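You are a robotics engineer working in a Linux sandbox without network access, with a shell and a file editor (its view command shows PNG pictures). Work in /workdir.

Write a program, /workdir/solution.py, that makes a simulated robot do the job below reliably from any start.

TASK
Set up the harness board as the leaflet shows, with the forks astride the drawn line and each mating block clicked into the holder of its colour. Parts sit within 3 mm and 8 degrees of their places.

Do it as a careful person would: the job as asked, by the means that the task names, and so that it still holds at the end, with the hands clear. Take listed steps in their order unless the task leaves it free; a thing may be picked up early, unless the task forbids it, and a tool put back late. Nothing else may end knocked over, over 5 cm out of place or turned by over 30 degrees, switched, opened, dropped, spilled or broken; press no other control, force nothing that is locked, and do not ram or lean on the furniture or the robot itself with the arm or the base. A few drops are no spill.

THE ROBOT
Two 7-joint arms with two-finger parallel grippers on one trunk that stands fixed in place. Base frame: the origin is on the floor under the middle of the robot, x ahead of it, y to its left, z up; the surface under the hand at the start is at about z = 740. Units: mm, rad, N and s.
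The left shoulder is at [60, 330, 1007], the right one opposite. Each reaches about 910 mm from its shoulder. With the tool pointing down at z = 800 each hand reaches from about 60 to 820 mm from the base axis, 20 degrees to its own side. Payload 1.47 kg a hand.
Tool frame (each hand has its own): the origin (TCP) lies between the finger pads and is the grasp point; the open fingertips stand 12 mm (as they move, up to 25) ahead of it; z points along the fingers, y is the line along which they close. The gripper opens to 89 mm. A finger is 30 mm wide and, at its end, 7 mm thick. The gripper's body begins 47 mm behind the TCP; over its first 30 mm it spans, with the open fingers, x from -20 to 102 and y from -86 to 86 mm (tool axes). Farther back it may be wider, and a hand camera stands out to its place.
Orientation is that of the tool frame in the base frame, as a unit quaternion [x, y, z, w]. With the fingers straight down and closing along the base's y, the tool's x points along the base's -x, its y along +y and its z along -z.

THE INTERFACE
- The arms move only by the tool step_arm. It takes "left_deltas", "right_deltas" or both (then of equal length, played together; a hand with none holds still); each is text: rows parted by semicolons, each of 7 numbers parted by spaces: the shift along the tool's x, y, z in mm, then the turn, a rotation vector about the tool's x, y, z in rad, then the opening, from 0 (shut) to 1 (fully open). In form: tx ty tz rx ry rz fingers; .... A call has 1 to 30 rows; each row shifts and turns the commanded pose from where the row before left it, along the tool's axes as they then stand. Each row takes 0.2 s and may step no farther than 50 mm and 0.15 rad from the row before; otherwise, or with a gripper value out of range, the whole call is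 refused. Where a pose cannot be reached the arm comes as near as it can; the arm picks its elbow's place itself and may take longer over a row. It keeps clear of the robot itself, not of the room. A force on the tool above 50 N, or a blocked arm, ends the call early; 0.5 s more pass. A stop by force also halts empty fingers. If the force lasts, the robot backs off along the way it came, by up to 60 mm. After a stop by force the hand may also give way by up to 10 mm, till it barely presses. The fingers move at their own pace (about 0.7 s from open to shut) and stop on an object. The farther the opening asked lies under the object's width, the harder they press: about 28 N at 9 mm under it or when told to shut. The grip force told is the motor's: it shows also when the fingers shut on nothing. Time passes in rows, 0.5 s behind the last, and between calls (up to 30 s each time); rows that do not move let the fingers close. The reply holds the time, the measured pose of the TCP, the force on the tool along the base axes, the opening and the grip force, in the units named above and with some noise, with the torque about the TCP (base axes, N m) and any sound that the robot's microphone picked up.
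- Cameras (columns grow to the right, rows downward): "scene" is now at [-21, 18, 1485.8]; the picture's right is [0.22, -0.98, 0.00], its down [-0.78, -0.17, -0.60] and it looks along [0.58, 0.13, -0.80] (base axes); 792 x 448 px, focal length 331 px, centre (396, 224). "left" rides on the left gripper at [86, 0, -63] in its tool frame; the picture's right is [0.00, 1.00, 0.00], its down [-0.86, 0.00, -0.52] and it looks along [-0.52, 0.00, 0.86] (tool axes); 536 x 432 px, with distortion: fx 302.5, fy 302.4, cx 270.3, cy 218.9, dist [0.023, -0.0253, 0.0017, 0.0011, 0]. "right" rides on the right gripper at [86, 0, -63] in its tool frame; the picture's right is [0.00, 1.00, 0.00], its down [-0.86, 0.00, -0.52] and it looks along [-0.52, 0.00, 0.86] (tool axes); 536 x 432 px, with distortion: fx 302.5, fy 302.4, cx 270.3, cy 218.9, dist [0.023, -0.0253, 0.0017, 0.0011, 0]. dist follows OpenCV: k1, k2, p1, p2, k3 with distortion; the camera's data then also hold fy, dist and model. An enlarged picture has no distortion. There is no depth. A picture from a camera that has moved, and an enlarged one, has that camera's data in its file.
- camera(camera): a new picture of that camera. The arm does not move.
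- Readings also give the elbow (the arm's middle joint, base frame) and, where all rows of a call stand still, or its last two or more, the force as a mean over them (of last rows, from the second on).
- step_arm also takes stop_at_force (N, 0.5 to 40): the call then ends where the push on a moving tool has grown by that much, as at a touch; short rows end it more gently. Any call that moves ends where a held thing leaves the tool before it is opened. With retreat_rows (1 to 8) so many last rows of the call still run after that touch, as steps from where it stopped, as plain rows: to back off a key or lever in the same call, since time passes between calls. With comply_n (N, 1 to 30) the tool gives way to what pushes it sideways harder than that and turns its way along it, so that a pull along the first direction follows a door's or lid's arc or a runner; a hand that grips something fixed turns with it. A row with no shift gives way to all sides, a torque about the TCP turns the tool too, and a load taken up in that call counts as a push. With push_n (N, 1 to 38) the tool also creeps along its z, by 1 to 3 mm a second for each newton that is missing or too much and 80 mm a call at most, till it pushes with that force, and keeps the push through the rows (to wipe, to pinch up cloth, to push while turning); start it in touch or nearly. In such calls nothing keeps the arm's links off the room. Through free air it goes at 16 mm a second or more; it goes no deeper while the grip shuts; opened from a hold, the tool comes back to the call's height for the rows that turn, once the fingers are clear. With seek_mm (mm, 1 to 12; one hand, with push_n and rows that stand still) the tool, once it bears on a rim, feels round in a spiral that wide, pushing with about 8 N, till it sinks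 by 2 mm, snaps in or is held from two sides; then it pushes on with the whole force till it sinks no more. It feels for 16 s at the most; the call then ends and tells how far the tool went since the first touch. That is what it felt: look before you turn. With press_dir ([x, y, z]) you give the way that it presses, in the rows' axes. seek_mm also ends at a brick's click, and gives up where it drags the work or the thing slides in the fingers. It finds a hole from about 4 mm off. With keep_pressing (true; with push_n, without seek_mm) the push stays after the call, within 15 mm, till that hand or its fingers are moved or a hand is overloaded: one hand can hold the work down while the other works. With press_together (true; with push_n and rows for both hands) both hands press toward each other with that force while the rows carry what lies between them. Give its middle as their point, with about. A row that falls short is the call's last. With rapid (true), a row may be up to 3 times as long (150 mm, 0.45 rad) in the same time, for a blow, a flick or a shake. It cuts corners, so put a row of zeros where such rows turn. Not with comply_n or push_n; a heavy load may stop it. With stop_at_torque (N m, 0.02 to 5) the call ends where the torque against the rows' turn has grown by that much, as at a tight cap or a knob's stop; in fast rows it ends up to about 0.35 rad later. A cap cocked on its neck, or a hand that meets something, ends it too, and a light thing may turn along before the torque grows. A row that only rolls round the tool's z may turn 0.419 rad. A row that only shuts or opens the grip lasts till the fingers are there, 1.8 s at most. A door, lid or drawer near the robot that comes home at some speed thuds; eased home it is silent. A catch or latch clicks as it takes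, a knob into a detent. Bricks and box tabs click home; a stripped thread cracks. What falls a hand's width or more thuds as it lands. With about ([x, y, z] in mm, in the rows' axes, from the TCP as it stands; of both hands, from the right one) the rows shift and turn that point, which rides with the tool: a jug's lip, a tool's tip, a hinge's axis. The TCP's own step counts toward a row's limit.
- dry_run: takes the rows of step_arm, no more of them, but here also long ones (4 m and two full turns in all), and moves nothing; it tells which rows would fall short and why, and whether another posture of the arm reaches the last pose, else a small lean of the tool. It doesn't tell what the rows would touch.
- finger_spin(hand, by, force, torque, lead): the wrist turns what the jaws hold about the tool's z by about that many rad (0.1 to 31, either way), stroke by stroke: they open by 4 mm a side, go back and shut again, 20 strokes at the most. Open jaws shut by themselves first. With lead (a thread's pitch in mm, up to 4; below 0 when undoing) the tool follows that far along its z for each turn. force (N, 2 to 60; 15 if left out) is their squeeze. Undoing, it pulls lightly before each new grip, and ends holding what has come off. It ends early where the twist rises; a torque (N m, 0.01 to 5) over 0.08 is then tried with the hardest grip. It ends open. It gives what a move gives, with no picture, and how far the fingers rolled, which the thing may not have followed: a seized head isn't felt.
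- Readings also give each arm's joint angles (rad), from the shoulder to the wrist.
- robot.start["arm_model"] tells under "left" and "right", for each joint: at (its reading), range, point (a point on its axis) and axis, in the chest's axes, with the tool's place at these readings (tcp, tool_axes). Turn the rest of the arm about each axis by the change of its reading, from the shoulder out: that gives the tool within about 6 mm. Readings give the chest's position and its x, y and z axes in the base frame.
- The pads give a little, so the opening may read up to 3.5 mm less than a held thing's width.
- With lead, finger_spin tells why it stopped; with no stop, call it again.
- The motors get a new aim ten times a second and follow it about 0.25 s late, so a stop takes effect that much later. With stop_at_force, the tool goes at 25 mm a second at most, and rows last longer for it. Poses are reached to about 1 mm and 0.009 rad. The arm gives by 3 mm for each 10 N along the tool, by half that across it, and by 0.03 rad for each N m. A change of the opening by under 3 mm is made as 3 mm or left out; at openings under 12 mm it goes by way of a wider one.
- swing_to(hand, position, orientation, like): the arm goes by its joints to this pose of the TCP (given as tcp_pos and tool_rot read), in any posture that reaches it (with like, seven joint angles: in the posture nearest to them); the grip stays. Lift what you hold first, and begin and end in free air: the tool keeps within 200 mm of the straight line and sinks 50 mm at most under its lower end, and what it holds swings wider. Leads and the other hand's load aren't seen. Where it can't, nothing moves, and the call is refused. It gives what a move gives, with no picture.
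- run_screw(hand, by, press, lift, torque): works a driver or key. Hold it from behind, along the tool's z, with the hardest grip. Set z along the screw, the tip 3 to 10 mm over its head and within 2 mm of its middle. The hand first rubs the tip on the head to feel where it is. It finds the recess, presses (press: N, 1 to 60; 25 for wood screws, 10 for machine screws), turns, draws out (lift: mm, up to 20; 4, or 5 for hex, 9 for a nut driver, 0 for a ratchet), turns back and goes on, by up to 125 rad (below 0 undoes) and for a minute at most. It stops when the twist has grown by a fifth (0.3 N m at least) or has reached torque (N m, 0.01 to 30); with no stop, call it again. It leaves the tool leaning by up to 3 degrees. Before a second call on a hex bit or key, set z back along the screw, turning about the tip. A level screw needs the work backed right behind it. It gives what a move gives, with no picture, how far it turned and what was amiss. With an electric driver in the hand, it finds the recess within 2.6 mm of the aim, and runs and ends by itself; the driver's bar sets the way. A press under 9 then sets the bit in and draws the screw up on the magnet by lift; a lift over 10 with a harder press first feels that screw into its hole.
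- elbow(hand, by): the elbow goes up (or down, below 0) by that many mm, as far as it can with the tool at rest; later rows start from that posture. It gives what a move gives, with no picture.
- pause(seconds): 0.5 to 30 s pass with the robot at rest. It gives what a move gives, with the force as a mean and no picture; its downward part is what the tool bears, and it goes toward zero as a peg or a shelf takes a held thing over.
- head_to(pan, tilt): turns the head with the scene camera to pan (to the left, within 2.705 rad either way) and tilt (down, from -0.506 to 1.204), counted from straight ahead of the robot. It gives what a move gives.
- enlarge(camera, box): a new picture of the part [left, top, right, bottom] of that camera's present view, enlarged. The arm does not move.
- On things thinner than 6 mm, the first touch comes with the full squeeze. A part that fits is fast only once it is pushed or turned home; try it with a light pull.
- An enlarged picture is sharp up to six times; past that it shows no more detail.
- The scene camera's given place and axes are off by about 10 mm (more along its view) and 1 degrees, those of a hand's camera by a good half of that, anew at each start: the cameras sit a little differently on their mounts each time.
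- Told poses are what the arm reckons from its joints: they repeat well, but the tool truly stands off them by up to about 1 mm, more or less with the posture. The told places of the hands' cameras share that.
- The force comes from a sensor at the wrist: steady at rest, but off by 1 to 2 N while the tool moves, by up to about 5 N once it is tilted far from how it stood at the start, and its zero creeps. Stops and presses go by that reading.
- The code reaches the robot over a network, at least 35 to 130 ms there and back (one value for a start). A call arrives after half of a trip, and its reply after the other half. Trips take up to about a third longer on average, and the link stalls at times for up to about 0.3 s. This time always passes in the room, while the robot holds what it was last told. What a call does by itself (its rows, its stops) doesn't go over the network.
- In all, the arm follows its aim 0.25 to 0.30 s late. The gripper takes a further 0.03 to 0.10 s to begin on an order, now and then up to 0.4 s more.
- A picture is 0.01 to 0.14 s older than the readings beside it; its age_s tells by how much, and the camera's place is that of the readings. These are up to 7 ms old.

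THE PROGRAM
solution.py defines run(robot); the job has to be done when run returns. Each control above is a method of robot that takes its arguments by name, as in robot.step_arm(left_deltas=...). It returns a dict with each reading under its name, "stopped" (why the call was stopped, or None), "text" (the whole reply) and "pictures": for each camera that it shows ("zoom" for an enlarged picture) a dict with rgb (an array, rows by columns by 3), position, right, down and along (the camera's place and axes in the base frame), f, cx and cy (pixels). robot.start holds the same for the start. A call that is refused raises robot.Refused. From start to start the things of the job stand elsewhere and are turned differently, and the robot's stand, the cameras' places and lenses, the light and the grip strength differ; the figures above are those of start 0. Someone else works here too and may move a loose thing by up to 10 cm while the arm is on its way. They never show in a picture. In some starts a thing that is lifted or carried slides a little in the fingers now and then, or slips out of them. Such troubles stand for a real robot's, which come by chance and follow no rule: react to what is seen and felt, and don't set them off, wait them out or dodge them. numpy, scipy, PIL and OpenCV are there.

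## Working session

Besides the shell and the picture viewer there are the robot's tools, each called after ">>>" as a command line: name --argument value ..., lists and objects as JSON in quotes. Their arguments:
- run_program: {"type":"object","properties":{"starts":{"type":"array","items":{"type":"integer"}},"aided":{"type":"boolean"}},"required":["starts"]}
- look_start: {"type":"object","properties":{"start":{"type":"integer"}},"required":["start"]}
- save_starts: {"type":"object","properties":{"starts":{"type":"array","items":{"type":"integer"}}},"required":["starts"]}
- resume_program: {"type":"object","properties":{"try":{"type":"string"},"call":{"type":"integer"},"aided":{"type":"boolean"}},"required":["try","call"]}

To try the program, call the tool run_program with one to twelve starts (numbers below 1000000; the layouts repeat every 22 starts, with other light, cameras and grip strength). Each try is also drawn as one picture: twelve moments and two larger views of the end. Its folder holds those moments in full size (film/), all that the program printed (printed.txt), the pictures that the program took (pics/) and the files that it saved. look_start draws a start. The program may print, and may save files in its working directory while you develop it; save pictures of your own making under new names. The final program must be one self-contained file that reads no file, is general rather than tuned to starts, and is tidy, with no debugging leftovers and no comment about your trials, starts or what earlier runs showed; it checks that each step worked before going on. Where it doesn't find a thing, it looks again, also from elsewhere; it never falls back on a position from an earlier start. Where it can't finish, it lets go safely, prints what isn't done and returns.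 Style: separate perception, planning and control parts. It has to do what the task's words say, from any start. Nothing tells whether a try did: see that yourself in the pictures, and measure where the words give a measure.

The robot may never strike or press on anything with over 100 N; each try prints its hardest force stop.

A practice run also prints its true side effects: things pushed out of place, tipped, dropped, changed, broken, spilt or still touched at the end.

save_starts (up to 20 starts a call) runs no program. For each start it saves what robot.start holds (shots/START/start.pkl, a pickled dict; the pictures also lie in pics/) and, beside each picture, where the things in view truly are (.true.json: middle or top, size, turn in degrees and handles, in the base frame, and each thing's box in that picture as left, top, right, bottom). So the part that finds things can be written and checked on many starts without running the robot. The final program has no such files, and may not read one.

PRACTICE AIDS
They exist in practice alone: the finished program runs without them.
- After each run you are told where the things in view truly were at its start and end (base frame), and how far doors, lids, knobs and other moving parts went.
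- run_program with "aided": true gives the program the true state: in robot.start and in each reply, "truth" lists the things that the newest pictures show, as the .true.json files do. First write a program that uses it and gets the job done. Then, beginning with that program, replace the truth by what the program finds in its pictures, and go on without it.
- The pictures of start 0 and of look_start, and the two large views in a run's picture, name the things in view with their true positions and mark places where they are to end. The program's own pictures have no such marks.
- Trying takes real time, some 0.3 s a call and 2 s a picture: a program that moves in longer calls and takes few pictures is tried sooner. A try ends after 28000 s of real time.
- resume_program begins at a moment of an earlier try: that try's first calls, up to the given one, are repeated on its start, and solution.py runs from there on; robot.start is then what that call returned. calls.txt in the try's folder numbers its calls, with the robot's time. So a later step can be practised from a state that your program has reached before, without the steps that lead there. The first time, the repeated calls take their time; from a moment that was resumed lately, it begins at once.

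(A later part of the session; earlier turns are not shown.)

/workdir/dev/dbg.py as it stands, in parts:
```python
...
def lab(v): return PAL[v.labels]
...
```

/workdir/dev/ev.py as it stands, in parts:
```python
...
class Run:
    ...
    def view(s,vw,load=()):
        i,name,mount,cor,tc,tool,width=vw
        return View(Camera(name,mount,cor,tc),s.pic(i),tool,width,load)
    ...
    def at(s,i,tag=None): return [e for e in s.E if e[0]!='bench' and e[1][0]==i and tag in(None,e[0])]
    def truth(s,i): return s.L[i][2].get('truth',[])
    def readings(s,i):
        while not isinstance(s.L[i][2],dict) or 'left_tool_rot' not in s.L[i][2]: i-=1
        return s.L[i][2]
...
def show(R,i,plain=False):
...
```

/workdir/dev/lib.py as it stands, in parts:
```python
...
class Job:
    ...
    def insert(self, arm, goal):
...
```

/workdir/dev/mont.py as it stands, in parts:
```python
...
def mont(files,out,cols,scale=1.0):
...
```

>>> run_program --starts '[0,4,5,6]' --aided true

```text
start 0: the program ran to its end; ended at 758 s after 478 calls; force stops 0; side effects: none; picture: runs/017_start0/film.png
truly, at the start (base frame, mm): harness board middle [524.0, 71.0, 750.0], turned 169.0 degrees; wire fork middle [714.0, 413.0, 771.0], turned 70.0 degrees; wire fork middle [461.0, 428.0, 771.0], turned 162.0 degrees; wire fork middle [636.0, 433.0, 771.0], turned 2.0 degrees; wire fork middle [332.0, 281.0, 771.0], turned 0.0 degrees; wire fork middle [771.0, 409.0, 771.0], turned 12.0 degrees; corner post middle [441.0, 281.0, 770.0], turned -82.0 degrees; corner post middle [890.0, 388.0, 770.0], turned 47.0 degrees; corner post middle [746.0, 234.0, 770.0], turned -166.0 degrees; corner post middle [508.0, 266.0, 770.0], turned -112.0 degrees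; green holder middle [458.0, -100.0, 755.0], turned 141.0 degrees; red holder middle [846.0, -183.0, 755.0], turned -164.0 degrees; blue holder middle [782.0, -173.0, 755.0], turned 98.0 degrees; green mating block middle [626.0, -302.0, 749.0], turned -32.0 degrees; red mating block middle [557.0, -250.0, 749.0], turned 56.0 degrees; blue mating block middle [738.0, -289.0, 749.0], turned -126.0 degrees
truly, at the end (base frame, mm): harness board middle [524.0, 71.0, 750.0], turned 169.0 degrees; wire fork middle [492.0, 118.0, 777.0], turned 168.0 degrees; wire fork middle [602.0, 55.0, 777.0], turned -101.0 degrees; wire fork middle [524.0, 71.0, 777.0], turned 79.0 degrees; wire fork middle [555.0, 24.0, 777.0], turned 169.0 degrees; wire fork middle [438.0, 46.0, 777.0], turned -101.0 degrees; corner post middle [548.0, -16.0, 776.0], turned 170.0 degrees; corner post middle [484.0, 78.0, 776.0], turned 80.0 degrees; corner post middle [563.0, 63.0, 776.0], turned 81.0 degrees; corner post middle [626.0, -31.0, 776.0], turned 81.0 degrees; green holder middle [480.0, 161.0, 761.0], turned -11.0 degrees; red holder middle [645.0, 67.0, 761.0], turned 79.0 degrees; blue holder middle [394.0, 35.0, 761.0], turned -101.0 degrees; green mating block middle [480.0, 161.0, 780.0], turned 169.0 degrees; red mating block middle [645.0, 67.0, 780.0], turned -101.0 degrees; blue mating block middle [394.0, 35.0, 780.0], turned 79.0 degrees
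calls 479 real 652 in robot 599

start 4: the program ran to its end; ended at 804 s after 516 calls; force stops 0; side effects: none; picture: runs/017_start4/film.png
truly, at the start (base frame, mm): harness board middle [488.0, 66.0, 750.0], turned -1.0 degrees; wire fork middle [557.0, 205.0, 771.0], turned -131.0 degrees; wire fork middle [376.0, 248.0, 771.0], turned -87.0 degrees; wire fork middle [688.0, 378.0, 771.0], turned -178.0 degrees; wire fork middle [720.0, 209.0, 771.0], turned 10.0 degrees; wire fork middle [729.0, 324.0, 771.0], turned -177.0 degrees; corner post middle [508.0, 387.0, 770.0], turned -64.0 degrees; corner post middle [814.0, 314.0, 770.0], turned -164.0 degrees; corner post middle [636.0, 365.0, 770.0], turned -48.0 degrees; corner post middle [439.0, 264.0, 770.0], turned 46.0 degrees; green holder middle [434.0, -223.0, 755.0], turned -95.0 degrees; red holder middle [457.0, -91.0, 755.0], turned 123.0 degrees; blue holder middle [556.0, -315.0, 755.0], turned 110.0 degrees; green mating block middle [704.0, -315.0, 749.0], turned -119.0 degrees; red mating block middle [711.0, -84.0, 749.0], turned -134.0 degrees; blue mating block middle [641.0, -280.0, 749.0], turned -177.0 degrees
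truly, at the end (base frame, mm): harness board middle [488.0, 66.0, 750.0], turned -1.0 degrees; wire fork middle [527.0, 26.0, 777.0], turned -1.0 degrees; wire fork middle [569.0, 104.0, 777.0], turned -91.0 degrees; wire fork middle [489.0, 66.0, 777.0], turned -92.0 degrees; wire fork middle [408.0, 68.0, 777.0], turned -92.0 degrees; wire fork middle [449.0, 107.0, 777.0], turned 178.0 degrees; corner post middle [529.0, 65.0, 776.0], turned 88.0 degrees; corner post middle [371.0, 149.0, 776.0], turned -2.0 degrees; corner post middle [451.0, 147.0, 776.0], turned 178.0 degrees; corner post middle [449.0, 67.0, 776.0], turned 1.0 degrees; green holder middle [547.0, -15.0, 761.0], turned -1.0 degrees; red holder middle [368.0, 49.0, 761.0], turned 89.0 degrees; blue holder middle [610.0, 123.0, 761.0], turned 89.0 degrees; green mating block middle [547.0, -15.0, 780.0], turned 179.0 degrees; red mating block middle [368.0, 49.0, 780.0], turned 89.0 degrees; blue mating block middle [610.0, 123.0, 780.0], turned -91.0 degrees
Setback: something on the bench has moved.
calls 517 real 712 in robot 652

start 5: the program ran to its end; ended at 325 s after 192 calls; force stops 0; side effects: none; picture: runs/017_start5/film.png
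truly, at the start (base frame, mm): harness board middle [579.0, 117.0, 750.0], turned -91.0 degrees; wire fork middle [498.0, 454.0, 771.0], turned 104.0 degrees; wire fork middle [379.0, 336.0, 771.0], turned 32.0 degrees; wire fork middle [741.0, 344.0, 771.0], turned 153.0 degrees; wire fork middle [435.0, 295.0, 771.0], turned -62.0 degrees; wire fork middle [372.0, 64.0, 771.0], turned -25.0 degrees; corner post middle [646.0, 426.0, 770.0], turned -62.0 degrees; corner post middle [424.0, 188.0, 770.0], turned 86.0 degrees; corner post middle [404.0, 440.0, 770.0], turned -34.0 degrees; corner post middle [724.0, 132.0, 770.0], turned -43.0 degrees; green holder middle [482.0, -336.0, 755.0], turned -94.0 degrees; red holder middle [692.0, -297.0, 755.0], turned -127.0 degrees; blue holder middle [799.0, -175.0, 755.0], turned -2.0 degrees; green mating block middle [720.0, 43.0, 749.0], turned -150.0 degrees; red mating block middle [304.0, 27.0, 749.0], turned -131.0 degrees; blue mating block middle [686.0, -224.0, 749.0], turned -43.0 degrees
truly, at the end (base frame, mm): harness board middle [579.0, 117.0, 750.0], turned -91.0 degrees; wire fork middle [498.0, 454.0, 771.0], turned 104.0 degrees; wire fork middle [379.0, 336.0, 771.0], turned 32.0 degrees; wire fork middle [435.0, 295.0, 771.0], turned -62.0 degrees; wire fork middle [372.0, 64.0, 771.0], turned -25.0 degrees; corner post middle [660.0, 155.0, 776.0], turned 86.0 degrees; corner post middle [278.0, 279.0, 750.0], turned 120.0 degrees; corner post middle [404.0, 440.0, 770.0], turned -34.0 degrees; corner post middle [724.0, 132.0, 770.0], turned -43.0 degrees; green holder middle [482.0, -336.0, 755.0], turned -94.0 degrees; red holder middle [692.0, -297.0, 755.0], turned -127.0 degrees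; blue holder middle [799.0, -175.0, 755.0], turned -2.0 degrees; green mating block middle [720.0, 43.0, 749.0], turned -150.0 degrees; red mating block middle [304.0, 27.0, 749.0], turned -131.0 degrees; blue mating block middle [686.0, -224.0, 749.0], turned -43.0 degrees; fork rack middle [587.0, 326.0, 750.0], turned -90.0 degrees
Setback: the post at column 2, row 0 does not go in.
Setback: the left hand was stopped as it rose.
Setback: the left arm has no free way.
Setback: the left arm has no free way.
calls 193 real 277 in robot 228

start 6: the program ran to its end; ended at 533 s after 347 calls; force stops 0; side effects: none; picture: runs/017_start6/film.png
truly, at the start (base frame, mm): harness board middle [687.0, 90.0, 750.0], turned -90.0 degrees; wire fork middle [822.0, 264.0, 771.0], turned 16.0 degrees; wire fork middle [624.0, 432.0, 771.0], turned 54.0 degrees; wire fork middle [769.0, 416.0, 771.0], turned -144.0 degrees; wire fork middle [427.0, 226.0, 771.0], turned -132.0 degrees; wire fork middle [722.0, 434.0, 771.0], turned 73.0 degrees; corner post middle [540.0, 261.0, 770.0], turned -125.0 degrees; corner post middle [493.0, 148.0, 770.0], turned 136.0 degrees; corner post middle [842.0, 320.0, 770.0], turned 54.0 degrees; corner post middle [493.0, 311.0, 770.0], turned -107.0 degrees; green holder middle [451.0, 34.0, 755.0], turned 81.0 degrees; red holder middle [487.0, -169.0, 755.0], turned 83.0 degrees; blue holder middle [591.0, -245.0, 755.0], turned -142.0 degrees; green mating block middle [833.0, 47.0, 749.0], turned -119.0 degrees; red mating block middle [832.0, -259.0, 749.0], turned 106.0 degrees; blue mating block middle [503.0, -27.0, 749.0], turned 25.0 degrees
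truly, at the end (base frame, mm): harness board middle [687.0, 90.0, 750.0], turned -90.0 degrees; wire fork middle [822.0, 264.0, 771.0], turned 16.0 degrees; wire fork middle [624.0, 432.0, 771.0], turned 54.0 degrees; wire fork middle [769.0, 416.0, 771.0], turned -144.0 degrees; wire fork middle [433.0, 260.0, 752.0], turned 120.0 degrees; wire fork middle [722.0, 434.0, 771.0], turned 73.0 degrees; corner post middle [687.0, 50.0, 776.0], turned 89.0 degrees; corner post middle [767.0, 130.0, 776.0], turned -89.0 degrees; corner post middle [687.0, 130.0, 776.0], turned 2.0 degrees; corner post middle [767.0, 210.0, 776.0], turned 90.0 degrees; green holder middle [451.0, 34.0, 755.0], turned 81.0 degrees; red holder middle [487.0, -169.0, 755.0], turned 83.0 degrees; blue holder middle [591.0, -245.0, 755.0], turned -142.0 degrees; green mating block middle [833.0, 47.0, 749.0], turned -119.0 degrees; red mating block middle [832.0, -259.0, 749.0], turned 106.0 degrees; blue mating block middle [503.0, -27.0, 749.0], turned 25.0 degrees
Setback: the fork at column 5, row 1 does not go in.
Setback: the views of the board disagree.
Setback: the views of the board disagree.
Setback: the views of the board disagree.
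calls 348 real 444 in robot 395
```

```bash
cd /workdir && sed -i 's/if name in (.step_arm., .swing_to.) and (r\[.stopped.\] or any(.sound. in l for l in extra)): s.say(.*/if name in ("step_arm", "swing_to"):\n                odd = [l for l in extra if not l.startswith(("stopped", "done", "truth", "picture"))]\n                if r["stopped"] and "as much as was asked" not in r["stopped"] or odd: s.say("   reply", str(r["stopped"])[:90], odd)/' dev/rec.py && cat > dev/lg.sh <<'E'
#!/bin/bash
grep -v "as much as was asked" /workdir/runs/$1/log.txt | sed 's/array//g; s/  */ /g; s/\[ /[/g; s/ at column / /; s/, row /,/' | awk -F'[][]' -v a=${2:-0} -v b=${3:-99999} '$2>=a && $2<=b'
E
chmod +x dev/lg.sh; dev/lg.sh 017_start0 120; python - <<'E'
import sys;sys.path.insert(0,'/workdir/dev')
from ev import *
R=Run('017_start0')
import collections
c=collections.Counter(k for n,kw,r in R.L if isinstance(r,dict) for k in r);print(c)
for i,(n,kw,r) in enumerate(R.L):
    if isinstance(r,dict) and 'click' in r['text']: print(i,[l for l in r['text'].split('\n') if 'click' in l],{k:v for k,v in r.items() if 'click' in str(v) and k!='text'})
E
```

```text
[121] feel 5 left 2.7 xy [0.3 -0.1] F [0.9 -2.3 -2.2]
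[123] PLAN post [889.4 387.2 770.7] post 4,2 left w 20 tilt -26>-26 final cost 4.0
[129] rest post (([889.6, 388.4, 770.5]), ([-0. , 1.1, -0.3, -0.1, 0.4, 0. ]))
[134] grip 19.7
[136] held post (([890.5, 389. , 861.9]), ([0.7, -1. , -1. , -1.9, 0.9, -44.7]))
[142] held post (([484.6, 77.7, 797. ]), ([0.3, 0.3, 0. , 0.6, -0.8, 0.4]))
[142] seat post 4,2 [0.2 -0.6 -0.6 -0.1 -0. -0.1]
[144] feel 5 left 2.8 xy [0.6 0.9] F [0.7 -0.1 0.7]
[146] PLAN fork [460.5 427.5 771. ] fork 1,2 left w 26 tilt -0>-0 final cost 0.9
[150] rest fork (([460.6, 428.8, 769.3]), ([0.4, -1.3, -1.6, -0.2, -0.1, -0.1]))
[155] grip 25.8
[157] held fork (([460.7, 430.6, 861.4]), ([0.5, -1. , -1.6, 1.9, -0.6, -0.1]))
[162] held fork (([601.9, 54.6, 799.2]), ([-0.1, 0.7, 1.2, -1.4, 0.5, 0.1]))
[162] seat fork 1,2 [0.2 0.3 0.2 0. 0.1 -0.1]
[164] feel 5 left 14.7 xy [0.8 -0.6] F [0.2 -0.3 0.6]
[166] held fork (([601. , 55.8, 798.4]), ([-0. , 0.1, 0.3, -0.4, 0.1, 0. ]))
[166] seat fork 1,2 [0.1 0.2 0. 0.1 0.1 -0.1]
[168] feel 5 left 15.2 xy [0.5 -0.5] F [0.1 0. 0.4]
[170] held fork (([601.5, 55.9, 797.6]), ([-0. , 0.3, -0.1, 1. , -0. , 0. ]))
[170] seat fork 1,2 [0.2 0.3 0.3 0. 0.1 -0. ]
[172] feel 5 left 0.9 xy [-1.1 -0. ] F [-0.5 0.3 0.4]
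[174] PLAN fork [330.9 280.3 771. ] fork 2,1 right w 26 tilt -0>-0 final cost 1.0
[183] rest fork (([331.8, 279.8, 769.6]), ([0.8, -0.5, -1.4, 0.2, 0.1, -3.4]))
[188] grip 25.8
[190] held fork (([331.5, 279.4, 862. ]), ([0.5, -0.1, -0.5, 0.4, -1.4, 1.1]))
[195] held fork (([554.7, 24.3, 797.4]), ([-0. , 0. , -0.2, 0.3, -0. , 0.5]))
[195] seat fork 2,1 [-0.2 0.3 -0.5 -0. 0.2 -0.1]
[197] feel 5 left 1.6 xy [0.2 1.1] F [1.7 2.1 2.8]
[199] PLAN fork [636.2 432.1 771. ] fork 3,2 left w 26 tilt -0>0 final cost 1.0
[207] rest fork (([635.4, 433.1, 769.5]), ([-0.8, 0.9, -1.5, -0. , 0. , 2.2]))
[212] grip 25.8
[214] held fork (([634.1, 432.6, 863.1]), ([-0.5, -0.3, 0.3, -0.6, 0.4, 0.2]))
[218] held fork (([523. , 70.9, 794.4]), ([0.2, 4.4, -2.6, 5.7, -0.2, -0.1]))
[218] seat fork 3,2 [-0. -0.1 -0.4 -0.2 0. -0. ]
[220] feel 5 left 16.1 xy [-0.4 0.3] F [0.2 0.2 0.6]
[222] held fork (([523.5, 70. , 797.2]), ([0. , -3.8, -0.5, -5.5, -0. , -0. ]))
[222] seat fork 3,2 [0.1 -0.3 -0.7 -0.2 0.2 -0.2]
[224] feel 5 left 2.1 xy [-0.4 0.3] F [-0.3 0.1 0.1]
[226] PLAN fork [713.8 412.5 771. ] fork 4,3 left w 26 tilt 0>0 final cost 1.1
[230] rest fork (([713. , 412.4, 769.7]), ([-0.4, 0.6, -1.3, -0.3, -0.1, -0.6]))
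[235] grip 25.8
[237] held fork (([712.4, 411.8, 861.5]), ([-0.5, 0.5, -0.2, 0.5, 0.4, 0.1]))
[241] held fork (([492.2, 117.3, 797.6]), ([0.1, 0.1, -0.7, -0.7, -0. , -0.1]))
[241] seat fork 4,3 [-0.2 -0.8 0.1 -0. 0. 0.1]
[243] feel 5 left 1.2 xy [-0.3 -0.9] F [0.3 -1.5 0.8]
[245] PLAN fork [771. 408.7 771. ] fork 5,1 left w 12 tilt 13>13 final cost 0.8
[250] rest fork (([770.9, 408.9, 770.2]), ([-0.8, 0.3, -0.8, 0.1, 1.4, -1.5]))
[255] grip 11.9
[257] held fork (([771.1, 408.1, 861.7]), ([0.7, 0.3, -0.4, 0.2, -1.2, 0. ]))
[263] held fork (([437.2, 47.8, 795.4]), ([-0.8, -0.1, -2.1, 0. , -1.5, 0.1]))
[263] seat fork 5,1 [0.1 -0.8 0. 0. -0.1 -0.1]
[265] feel 5 left 0.5 xy [0.9 1.2] F [0.2 1.1 0.3]
[267] PLAN holder [846.3 -182.4 755. ] red holder 0,2.5 right w 26 tilt 26>26 [390. -195. 740.] cost 4.9
[275] rest holder (([847. , -183.2, 755.5]), ([0.4, -0.9, 0.6, 0.2, -0.3, -0.7]))
[280] grip 25.8
[282] held holder (([846.1, -182.6, 844.7]), ([0.3, 0.1, -1.5, 0.2, -0.2, 0.2]))
[287] held holder (([391.7, -194.8, 767.4]), ([0.2, -0.1, 0.1, -0.1, -0.6, 0. ]))
[289] feel 3 left 4.6 xy [-0.1 -0.1] F [0.4 -0.7 -0.3]
[291] PLAN holder [390. -195. 755.] red holder 0,2.5 left w 56 tilt -0>-0 final cost 0.9
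[299] rest holder (([389.2, -195. , 754.8]), ([0.7, 0.3, -0.1, -0.3, -0. , -0.3]))
[304] grip 56.1
[306] held holder (([389.5, -195. , 847. ]), ([0.5, 0.3, -0.4, 0.7, -0.3, -0. ]))
[310] held holder (([645.7, 67.3, 779.4]), ([-0. , 1.5, -2.6, 1.6, 0.4, -0.1]))
[310] seat red holder 0,2.5 [0.2 0.5 -0.1 -0. -0. -0. ]
[312] feel 5 left 2.6 xy [-0.3 -0.6] F [0.3 -0.1 0.7]
[314] PLAN holder [458.4 -100.8 755. ] green holder 4.5,4 left w 56 tilt 0>-0 final cost 1.0
[318] rest holder (([457.3, -100.1, 754.4]), ([1.2, 0. , -0.6, -0.3, 0. , -0.1]))
[323] grip 56.1
[325] held holder (([456.8, -99.2, 846.9]), ([0.2, -1.3, -0.4, -0.6, 0.3, 0.2]))
[330] held holder (([480.5, 160.5, 779.1]), ([0.1, 2.4, -2.2, 5.8, -0.1, -0.3]))
[330] seat green holder 4.5,4 [-0. -0.5 -0.1 0.1 -0. 0.1]
[332] feel 5 left 6.7 xy [0.1 -0.1] F [0.5 0. 0.9]
[334] held holder (([479.2, 161.2, 778.1]), ([0.2, -0.5, -3.3, -2.4, -0.5, 0.1]))
[334] seat green holder 4.5,4 [-0.1 -0.7 -0.4 0.1 0.1 -0. ]
[336] feel 5 left 3.3 xy [0.2 -0.9] F [0.1 0.6 0.7]
[338] PLAN holder [781.7 -172.8 755. ] blue holder 6,0.5 right w 56 tilt 13>13 final cost 1.7
[346] rest holder (([782. , -173.7, 754.9]), ([-1. , -0.2, -0.1, -0.3, 0.3, -0.1]))
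[351] grip 56.1
[353] held holder (([782.1, -174. , 845.2]), ([0.4, 0.1, -0.7, -0.9, -0.5, -0.2]))
[358] held holder (([395.6, 34.8, 780.4]), ([-0.3, 0.7, -0.6, 0.9, 0.2, 0.2]))
[358] seat blue holder 6,0.5 [-0.3 0.4 0.2 0.1 0.1 0.1]
[360] feel 5 left 2.2 xy [0.1 0.1] F [2.5 -0.8 2.6]
[362] PLAN block [556.2 -251.4 748.9] red block 0,2.5 right w 28 tilt -26>64 [420. -240. 740.] cost 6.0
[367] rest block (([556.7, -250.9, 749.5]), ([0.7, 0.5, 0.2, -0.5, 0. , -0.1]))
[372] grip 27.9
[374] held block (([555.8, -250.9, 839.1]), ([0. , -1. , -0.1, -0. , -0. , 0.2]))
[379] held block (([420.4, -239.8, 765.7]), ([0.1, -0.7, -1. , -6.9, -0. , 0.1]))
[381] feel 3 left 3.5 xy [-0.3 -0.2] F [0.7 -1.4 0.5]
[383] PLAN block [420. -240. 755.] red block 0,2.5 left w 28 tilt -0>-0 final cost 0.9
[391] rest block (([420.1, -241.1, 753.3]), ([0.6, -0.7, -1.5, -6.7, -0.2, 0.1]))
[396] grip 27.9
[398] held block (([419.9, -241.5, 849.7]), ([0.3, -0.7, 1.1, -2.4, 0.2, 0.1]))
[402] held block (([644.3, 65.6, 797.4]), ([0.2, 1.6, -0.6, 9.4, -0.4, 0.1]))
[402] seat red block 0,2.5 [0.4 -0. -1.2 0.1 0. 0.2]
[404] feel 5 left 5.1 xy [0.4 0.1] F [0.5 -0.1 0.3]
[405] feel 30 left 20.8 xy [1.3 -0.4] F [0.1 0.5 2.4]
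[407] PLAN block [626.2 -302.6 748.9] green block 4.5,4 right w 28 tilt 51>-39 [525. -420. 740.] cost 5.9
[415] rest block (([626.9, -302.5, 750. ]), ([0.5, 1.3, -0.4, 0.8, 0.1, 0.1]))
[420] grip 27.9
[422] held block (([626.3, -302.2, 838.5]), ([0.1, -2.1, -0.1, -0.5, 0.1, 0.3]))
[427] held block (([525.4, -419.7, 767.5]), ([-0.1, 0.1, -0.1, 0.7, 0.2, 0. ]))
[429] feel 3 left 3.8 xy [0.2 -0. ] F [1.1 -0.6 -0.4]
[431] PLAN block [525. -420. 755.] green block 4.5,4 right w 28 tilt -0>-0 final cost 0.9
[435] rest block (([525.9, -420.3, 755.4]), ([0.3, 0.8, 0.4, -0.3, 0. , 0.1]))
[440] grip 27.9
[442] held block (([526.3, -420.1, 844.8]), ([0.1, -1.6, -2. , -9. , -0.1, -0.3]))
[447] held block (([480.3, 160.5, 797.2]), ([-0.1, 1.3, 0.8, 9.2, 0.3, -0.1]))
[447] seat green block 4.5,4 [-1.3 -0.1 -0.4 -0. 0. -0. ]
[449] feel 5 left 4.5 xy [-0.1 0.6] F [0.1 -0.4 0.9]
[450] feel 30 left 20.5 xy [0.1 0.7] F [-0.9 -0.8 1.6]
[452] PLAN block [738.5 -288.9 748.9] blue block 6,0.5 right w 28 tilt 64>-26 final cost 4.7
[458] rest block (([738.6, -289.7, 749.6]), ([0.5, 0.7, -0.6, -0.1, 0.3, -0.6]))
[463] grip 27.9
[465] held block (([739.8, -290.8, 838.1]), ([-0. , -1.7, -2.4, 3.2, 0. , 0.1]))
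[470] held block (([393.1, 34.7, 799.3]), ([0.2, 1.6, 1.3, -1.5, -0.3, 0.2]))
[470] seat blue block 6,0.5 [-0.5 1.2 -0. 0. -0. 0.4]
[472] feel 5 left 4.3 xy [-0.2 0.3] F [0.3 0. 2.3]
[473] feel 30 left 19.6 xy [0.1 -0.2] F [1.7 -0.8 2.3]
Counter({'stopped': 479, 'text': 479, 'truth': 479, 'pictures': 479, 'clock': 362, 'left_tcp_pos': 362, 'left_tool_rot': 362, 'left_wrist_force': 362, 'left_wrist_torque': 362, 'left_width': 362, 'left_grip_force': 362, 'left_joint angles': 362, 'left_elbow': 362, 'right_tcp_pos': 362, 'right_tool_rot': 362, 'right_wrist_force': 362, 'right_wrist_torque': 362, 'right_width': 362, 'right_grip_force': 362, 'right_joint angles': 362, 'right_elbow': 362, 'chest position': 362, 'chest axes': 362, 'head pan, tilt': 362, "left joints allow a turn about the tool's z of": 145, "right joints allow a turn about the tool's z of": 86, 'left_mean force': 72, 'right_mean force': 72, 'taken': 57, 'stopped in row 22 (left hand)': 6, '2.01 times; it has an f, cx and cy of its own': 5, '1.98 times; it has an f, cx and cy of its own': 3, '1.68 times; it has an f, cx and cy of its own': 3, '1.66 times; it has an f, cx and cy of its own': 3, 'heard': 3, '2.15 times; it has an f, cx and cy of its own': 2, '2.32 times; it has an f, cx and cy of its own': 2, '1.67 times; it has an f, cx and cy of its own': 2, 'stopped in row 18 (left hand)': 2, 'stopped in row 19 (right hand)': 2, 'arm_model': 1, '2.62 times; it has an f, cx and cy of its own': 1, '1.92 times; it has an f, cx and cy of its own': 1, '2.73 times; it has an f, cx and cy of its own': 1, '2.08 times; it has an f, cx and cy of its own': 1, '2.57 times; it has an f, cx and cy of its own': 1, 'stopped in row 20 (left hand)': 1, '2.66 times; it has an f, cx and cy of its own': 1, '2.29 times; it has an f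, cx and cy of its own': 1, '1.88 times; it has an f, cx and cy of its own': 1, '2.33 times; it has an f, cx and cy of its own': 1, '2.03 times; it has an f, cx and cy of its own': 1, 'stopped in row 10 (left hand)': 1, 'stopped in row 11 (left hand)': 1, '2.63 times; it has an f, cx and cy of its own': 1, '1.91 times; it has an f, cx and cy of its own': 1, '2.69 times; it has an f, cx and cy of its own': 1, '1.87 times; it has an f, cx and cy of its own': 1, '2.00 times; it has an f, cx and cy of its own': 1, 'stopped in row 9 (left hand)': 1, '2.09 times; it has an f, cx and cy of its own': 1, '2.04 times; it has an f, cx and cy of its own': 1, 'stopped in row 21 (left hand)': 1, '2.58 times; it has an f, cx and cy of its own': 1, '1.79 times; it has an f, cx and cy of its own': 1, '2.97 times; it has an f, cx and cy of its own': 1, '1.69 times; it has an f, cx and cy of its own': 1, '1.60 times; it has an f, cx and cy of its own': 1, 'stopped in row 6 (right hand)': 1, 'stopped in row 23 (left hand)': 1, '2.28 times; it has an f, cx and cy of its own': 1, '2.89 times; it has an f, cx and cy of its own': 1, '1.74 times; it has an f, cx and cy of its own': 1, '1.78 times; it has an f, cx and cy of its own': 1, '3.16 times; it has an f, cx and cy of its own': 1, '2.77 times; it has an f, cx and cy of its own': 1, '2.48 times; it has an f, cx and cy of its own': 1, 'stopped in row 9 (right hand)': 1, '3.65 times; it has an f, cx and cy of its own': 1, '2.36 times; it has an f, cx and cy of its own': 1, '1.86 times; it has an f, cx and cy of its own': 1, '4.36 times; it has an f, cx and cy of its own': 1, '2.53 times; it has an f, cx and cy of its own': 1, '3.53 times; it has an f, cx and cy of its own': 1, 'stopped in row 8 (right hand)': 1, '4.51 times; it has an f, cx and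 cy of its own': 1, '2.74 times; it has an f, cx and cy of its own': 1, 'stopped in row 20 (right hand)': 1, '4.01 times; it has an f, cx and cy of its own': 1, '2.56 times; it has an f, cx and cy of its own': 1, '1.72 times; it has an f, cx and cy of its own': 1, 'stopped in row 18 (right hand)': 1})
```

```bash
cd /workdir && dev/lg.sh 017_start5; echo; dev/lg.sh 017_start6 140
```

```text
[60] SURVEY [578.5 116.6 760. -0. -0. -91.3] 15 parts, 15 loose
[60] PLAN post [645.4 425.5 770.8] post 2,0 left w 20 tilt 0>0 final cost 1.0
[65] rest post (([646. , 425.6, 770.3]), ([0.6, -0. , -0.5, -0.1, -0.1, 0. ]))
[70] grip 19.6
[72] held post (([645.6, 425.6, 862.6]), ([-0.9, -0.2, -0.1, -0.4, 0.4, 23.2]))
[78] held post (([656.1, 157.1, 797.8]), ([-4. , -4.3, 1.3, -1.6, 5.1, 15.4]))
[78] seat post 2,0 [0.6 -0.2 0.4 -0. -0. 0. ]
[80] feel 5 left 16.7 xy [0. 0.6] F [-0.5 -0.2 0.4]
[82] held post (([658.7, 154.7, 798. ]), ([-2.2, -0.2, 0.3, 0.7, 2.6, 26.8]))
[82] seat post 2,0 [-0.1 -0.2 0.2 -0. 0.1 -0. ]
[84] feel 5 left 16.9 xy [0.4 0.7] F [-0.2 -0.4 0.4]
[86] held post (([656.2, 154.2, 799.3]), ([-0.2, -3.6, 1.2, -2.8, 1. , 14.3]))
[86] seat post 2,0 [0.1 -0.6 0.3 0. 0.1 -0. ]
[88] feel 5 left 18.0 xy [0.7 0.4] F [-0.4 -0.6 0.4]
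[90] held post (([657.5, 154.2, 797.8]), ([-0.9, -2.7, 0.3, -2. , 1.9, 35. ]))
[90] seat post 2,0 [0.2 -0.5 -0.1 0. 0.1 0. ]
[92] feel 5 left 5.7 xy [0.4 -0.5] F [-0.4 0.3 -0.1]
[92] SETBACK the post 2,0 does not go in
[97] feel 3 left 14.6 xy [-0.5 0.4] F [-0.5 -0.3 0.1]
[158] SURVEY [578.3 116.5 760. -0. -0. -91.3] 15 parts, 15 loose
[158] PLAN post [373.1 -195. 770.8] post 2,0 left w 20 tilt -0>-0 final cost 0.9
[164] rest post (([372.7, -194.5, 771.4]), ([-0.7, 0.5, 0.6, 0.2, 0.3, 0. ]))
[169] grip 19.6
[171] held post (([375.2, -199.7, 866.2]), ([5.6, -7.6, 3.9, -5.3, -5.6, -13.1]))
[176] held post (([659.8, 152.8, 795.2]), ([1. , -0.3, -2. , -3. , -0.1, 1.1]))
[176] seat post 2,0 [-0.4 -0.4 0.4 -0. 0. 0. ]
[178] feel 5 left 3.3 xy [-0.2 0.1] F [-0.6 0.4 -0.1]
[180] PLAN post [422.8 188.2 770.8] post 0,0 left w 20 tilt 0>0 final cost 0.9
[185] rest post (([423.6, 187.6, 771.1]), ([0.8, -0.6, 0.4, -0.1, 0. , 0. ]))
[190] grip 19.6
[191] reply stopped in row 7 (left hand): the held thing left the tool; the commanded pose is now the measured one []
[191] SETBACK the left hand was stopped as it rose
[192] SETBACK the left arm has no free way
[192] SETBACK the left arm has no free way

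[141] PLAN fork [429.8 226.9 771. ] fork 5,1 left w 12 tilt 13>13 final cost 0.9
[146] rest fork (([428. , 226. , 769.7]), ([-1.6, 0.6, -1.3, -0.1, -0.6, 3.1]))
[151] grip 11.9
[153] held fork (([428.5, 227.3, 861.6]), ([-0.2, -0.5, -1.5, -0.3, 1.9, 0.1]))
[158] held fork (([726.6, 8.8, 797. ]), ([3. , 0.7, -0.1, 0.4, -6.4, -0.1]))
[158] seat fork 5,1 [0.7 -0.6 0.2 -0.1 -0. 0.1]
[160] feel 5 left 14.4 xy [0.6 -0.6] F [0.4 -0.2 0.6]
[162] held fork (([727. , 9.2, 799.6]), ([-0.4, 0. , 0.9, 0. , -0.4, -0. ]))
[162] seat fork 5,1 [0.8 -0.9 -0.1 -0.1 0.1 0.1]
[164] feel 5 left 15.6 xy [0.4 0.2] F [-0.2 -0.2 0.8]
[166] held fork (([727.7, 8.7, 798.2]), ([-0.1, 0.4, 0.3, 0.2, -0.2, -0.1]))
[166] seat fork 5,1 [0.7 -1. -0.1 -0.1 0. 0. ]
[168] feel 5 left 16.0 xy [0.4 -0.6] F [0.5 -0.3 0.5]
[170] held fork (([727.2, 8.7, 797.8]), ([-0.1, -0.6, 0.2, -0.3, -0.2, 0. ]))
[170] seat fork 5,1 [0.4 -0.8 -0.5 -0.1 0. -0.1]
[172] feel 5 left 16.2 xy [-0.2 0.1] F [0.1 0. 0.5]
[172] SETBACK the fork 5,1 does not go in
[177] feel 3 left 11.5 xy [0.4 -0.5] F [0.3 0. 1. ]
[236] SETBACK the views of the board disagree
[291] SETBACK the views of the board disagree
[347] SETBACK the views of the board disagree
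```

```bash
cd /workdir && export OMP_NUM_THREADS=1 OPENBLAS_NUM_THREADS=1 && python - <<'E'
import sys;sys.path.insert(0,'/workdir/dev')
from ev import *
for d in ('017_start0','017_start4','017_start5'):
  R=Run(d)
  for i,(n,kw,r) in enumerate(R.L):
    if isinstance(r,dict) and 'heard' in r: print(d,i,repr(r['heard']),r['stopped'] and r['stopped'][:40])
R=Run('017_start5')
for i in (65,72,78,82,86,90,164,171,176,185,190,191): print(i,[(t['centre'],t['yaw'],t['tilt']) for t in R.truth(i) if 'post' in t['name'] and (t['centre'][2]>780 or i>184)], R.readings(i)['left_width'], R.readings(i)['left_tcp_pos'])
R=Run('017_start0');print(R.L[405][2]['text'][-700:])
E
python dev/ev.py 4 0.7 017_start0 157 162 218 263 310 330 334 379 391 398 402 442
```

```text
017_start0 405 'snap' stopped in row 22 (left hand): the force
017_start0 450 'snap' stopped in row 20 (right hand): the forc
017_start0 473 'snap' stopped in row 18 (right hand): the forc
017_start4 369 'snap' stopped in row 20 (left hand): the force
017_start4 471 'snap' stopped in row 18 (right hand): the forc
017_start4 511 'snap' stopped in row 19 (right hand): the forc
017_start5 191 'thud' stopped in row 7 (left hand): the held t
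65 [] 34.0 [645.9, 425.6, 856.6]
72 [([646.0, 426.0, 863.0], -62.0, 1)] 19.6 [646.3, 425.7, 902.4]
78 [([655.0, 158.0, 798.0], -177.0, 10)] 18.8 [658.5, 155.1, 836.5]
82 [([658.0, 155.0, 797.0], 167.0, 7)] 18.8 [660.0, 155.1, 836.6]
86 [([658.0, 155.0, 797.0], 139.0, 8)] 18.8 [660.6, 155.2, 836.7]
90 [([660.0, 155.0, 796.0], 125.0, 6)] 18.8 [661.9, 155.1, 835.1]
164 [] 33.6 [373.5, -195.5, 856.7]
171 [([378.0, -198.0, 864.0], 159.0, 11)] 18.8 [372.8, -194.9, 902.3]
176 [([661.0, 153.0, 794.0], 87.0, 4)] 18.8 [659.2, 153.7, 833.8]
185 [([660.0, 155.0, 776.0], 86.0, 0), ([424.0, 188.0, 770.0], 86.0, 0), ([404.0, 440.0, 770.0], -34.0, 0), ([724.0, 132.0, 770.0], -43.0, 0)] 33.6 [423.2, 188.4, 857.1]
190 [([660.0, 155.0, 776.0], 86.0, 0), ([424.0, 187.0, 771.0], 86.0, 0), ([404.0, 440.0, 770.0], -34.0, 0), ([724.0, 132.0, 770.0], -43.0, 0)] 19.6 [423.9, 187.3, 811.5]
191 [([660.0, 155.0, 776.0], 86.0, 0), ([310.0, 211.0, 753.0], -64.0, 92), ([404.0, 440.0, 770.0], -34.0, 0), ([724.0, 132.0, 770.0], -43.0, 0)] 6.8 [424.4, 188.0, 902.4]
 238.0, 1196.1]
right_tcp_pos: [230.0, -520.4, 1080.1]
right_tool_rot: [0.0, 1.0, -0.001, -0.002]
right_wrist_force: [0.0, 0.1, 0.2]
right_wrist_torque: [-0.01, -0.02, -0.02]
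right_width: 34.3
right_grip_force: 0.1
right_joint angles: [-0.815, -0.763, -0.016, 2.351, -0.014, 1.555, 2.316]
right_elbow: [-53.1, -210.9, 1255.0]
left joints allow a turn about the tool's z of: [3.84, -3.316]
chest position: [-0.1, 0.1, 1007.0]
chest axes: [[1.0, 0.0, 0.0001], [0.0, 1.0, 0.0], [-0.0001, 0.0, 1.0]]
head pan, tilt: [0.002, 0.918]
heard: snap
stopped in row 22 (left hand): the force on the tool changed by as much as was asked; the commanded pose now lies on the row's line, as far along as the tool got
```

View /workdir/dev/a.png

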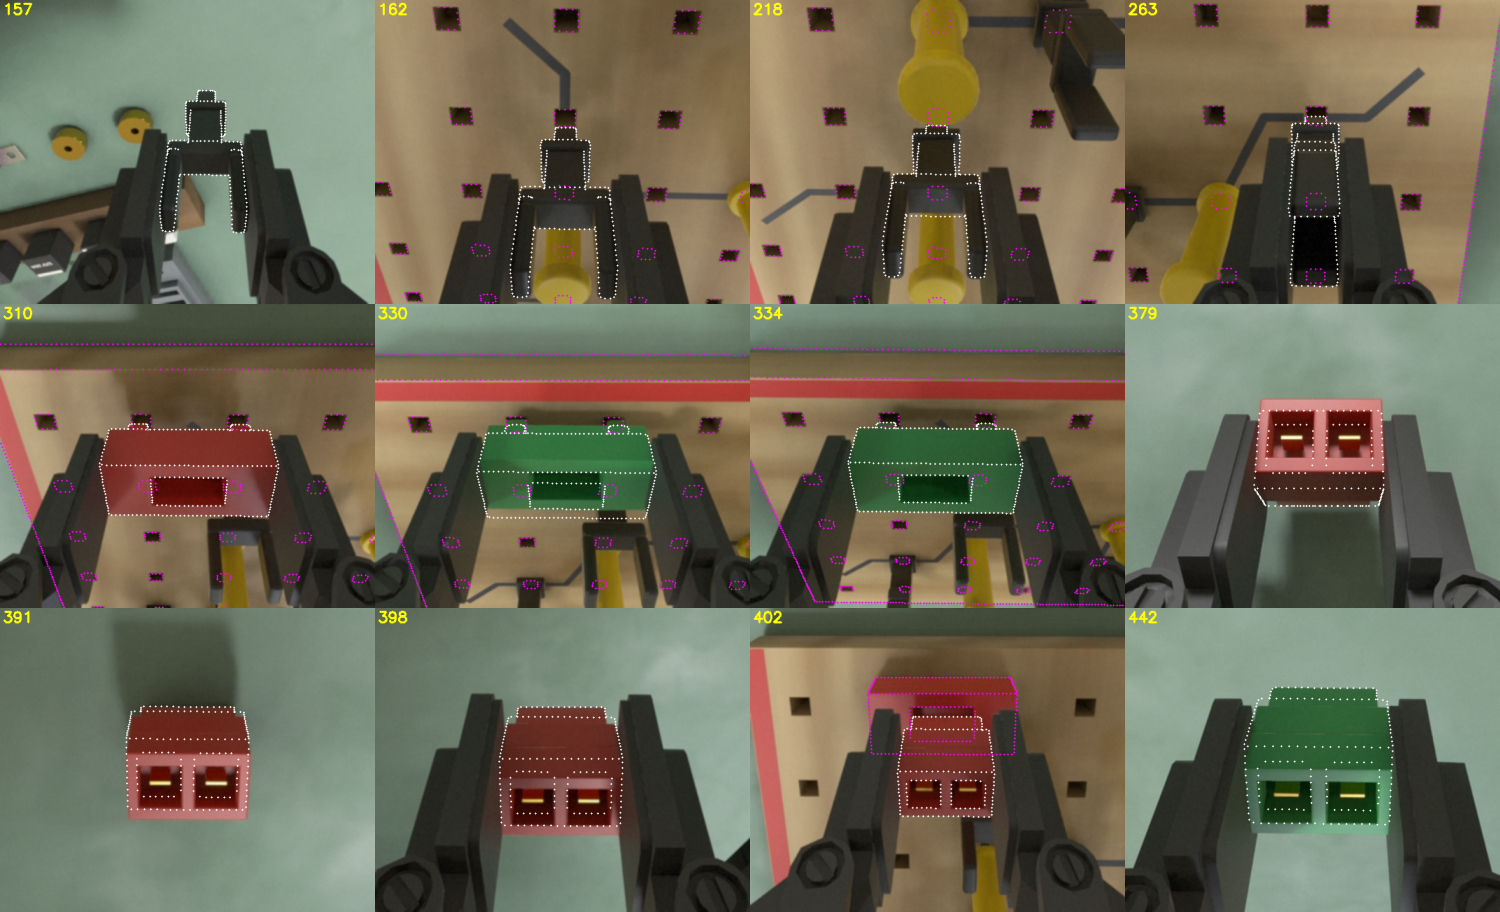

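```bash
cd /workdir && export OMP_NUM_THREADS=1 OPENBLAS_NUM_THREADS=1 && python - <<'E'
import sys;sys.path.insert(0,'/workdir/dev')
from ev import *
R=Run('017_start0');ims=[]
for i in (218,330,379,442):
    ims.append(lab(R.view(R.at(i)[0][1])))
R=Run('017_start5')
for i in (78,82,90,171): ims.append(show(R,i))
R=Run('017_start6')
for i in (146,153,158,170): ims.append(show(R,i))
mont(ims,'/workdir/dev/a.png',4,0.7)
for i in (146,153,158,162,166,170): print(i,[(t['centre'],t['yaw'],t['tilt']) for t in R.truth(i) if 'fork' in t['name'] and (t['centre'][2]>780 or i==146)], R.readings(i)['left_width'], R.readings(i)['left_tcp_pos'])
E
```

```text
146 [([822.0, 264.0, 771.0], 16.0, 0), ([624.0, 432.0, 771.0], 54.0, 0), ([769.0, 416.0, 771.0], -144.0, 0), ([427.0, 226.0, 771.0], -132.0, 0), ([722.0, 434.0, 771.0], 73.0, 0)] 29.9 [432.2, 229.4, 860.0]
153 [([428.0, 227.0, 865.0], -132.0, 0)] 11.9 [429.4, 228.7, 892.8]
158 [([728.0, 11.0, 799.0], 0.0, 2)] 11.9 [725.2, 9.1, 828.5]
162 [([727.0, 11.0, 801.0], 0.0, 5)] 11.9 [721.4, 9.4, 829.9]
166 [([727.0, 11.0, 799.0], 0.0, 5)] 11.9 [721.7, 9.2, 828.1]
170 [([727.0, 10.0, 799.0], 0.0, 6)] 11.9 [720.7, 8.5, 827.5]
```

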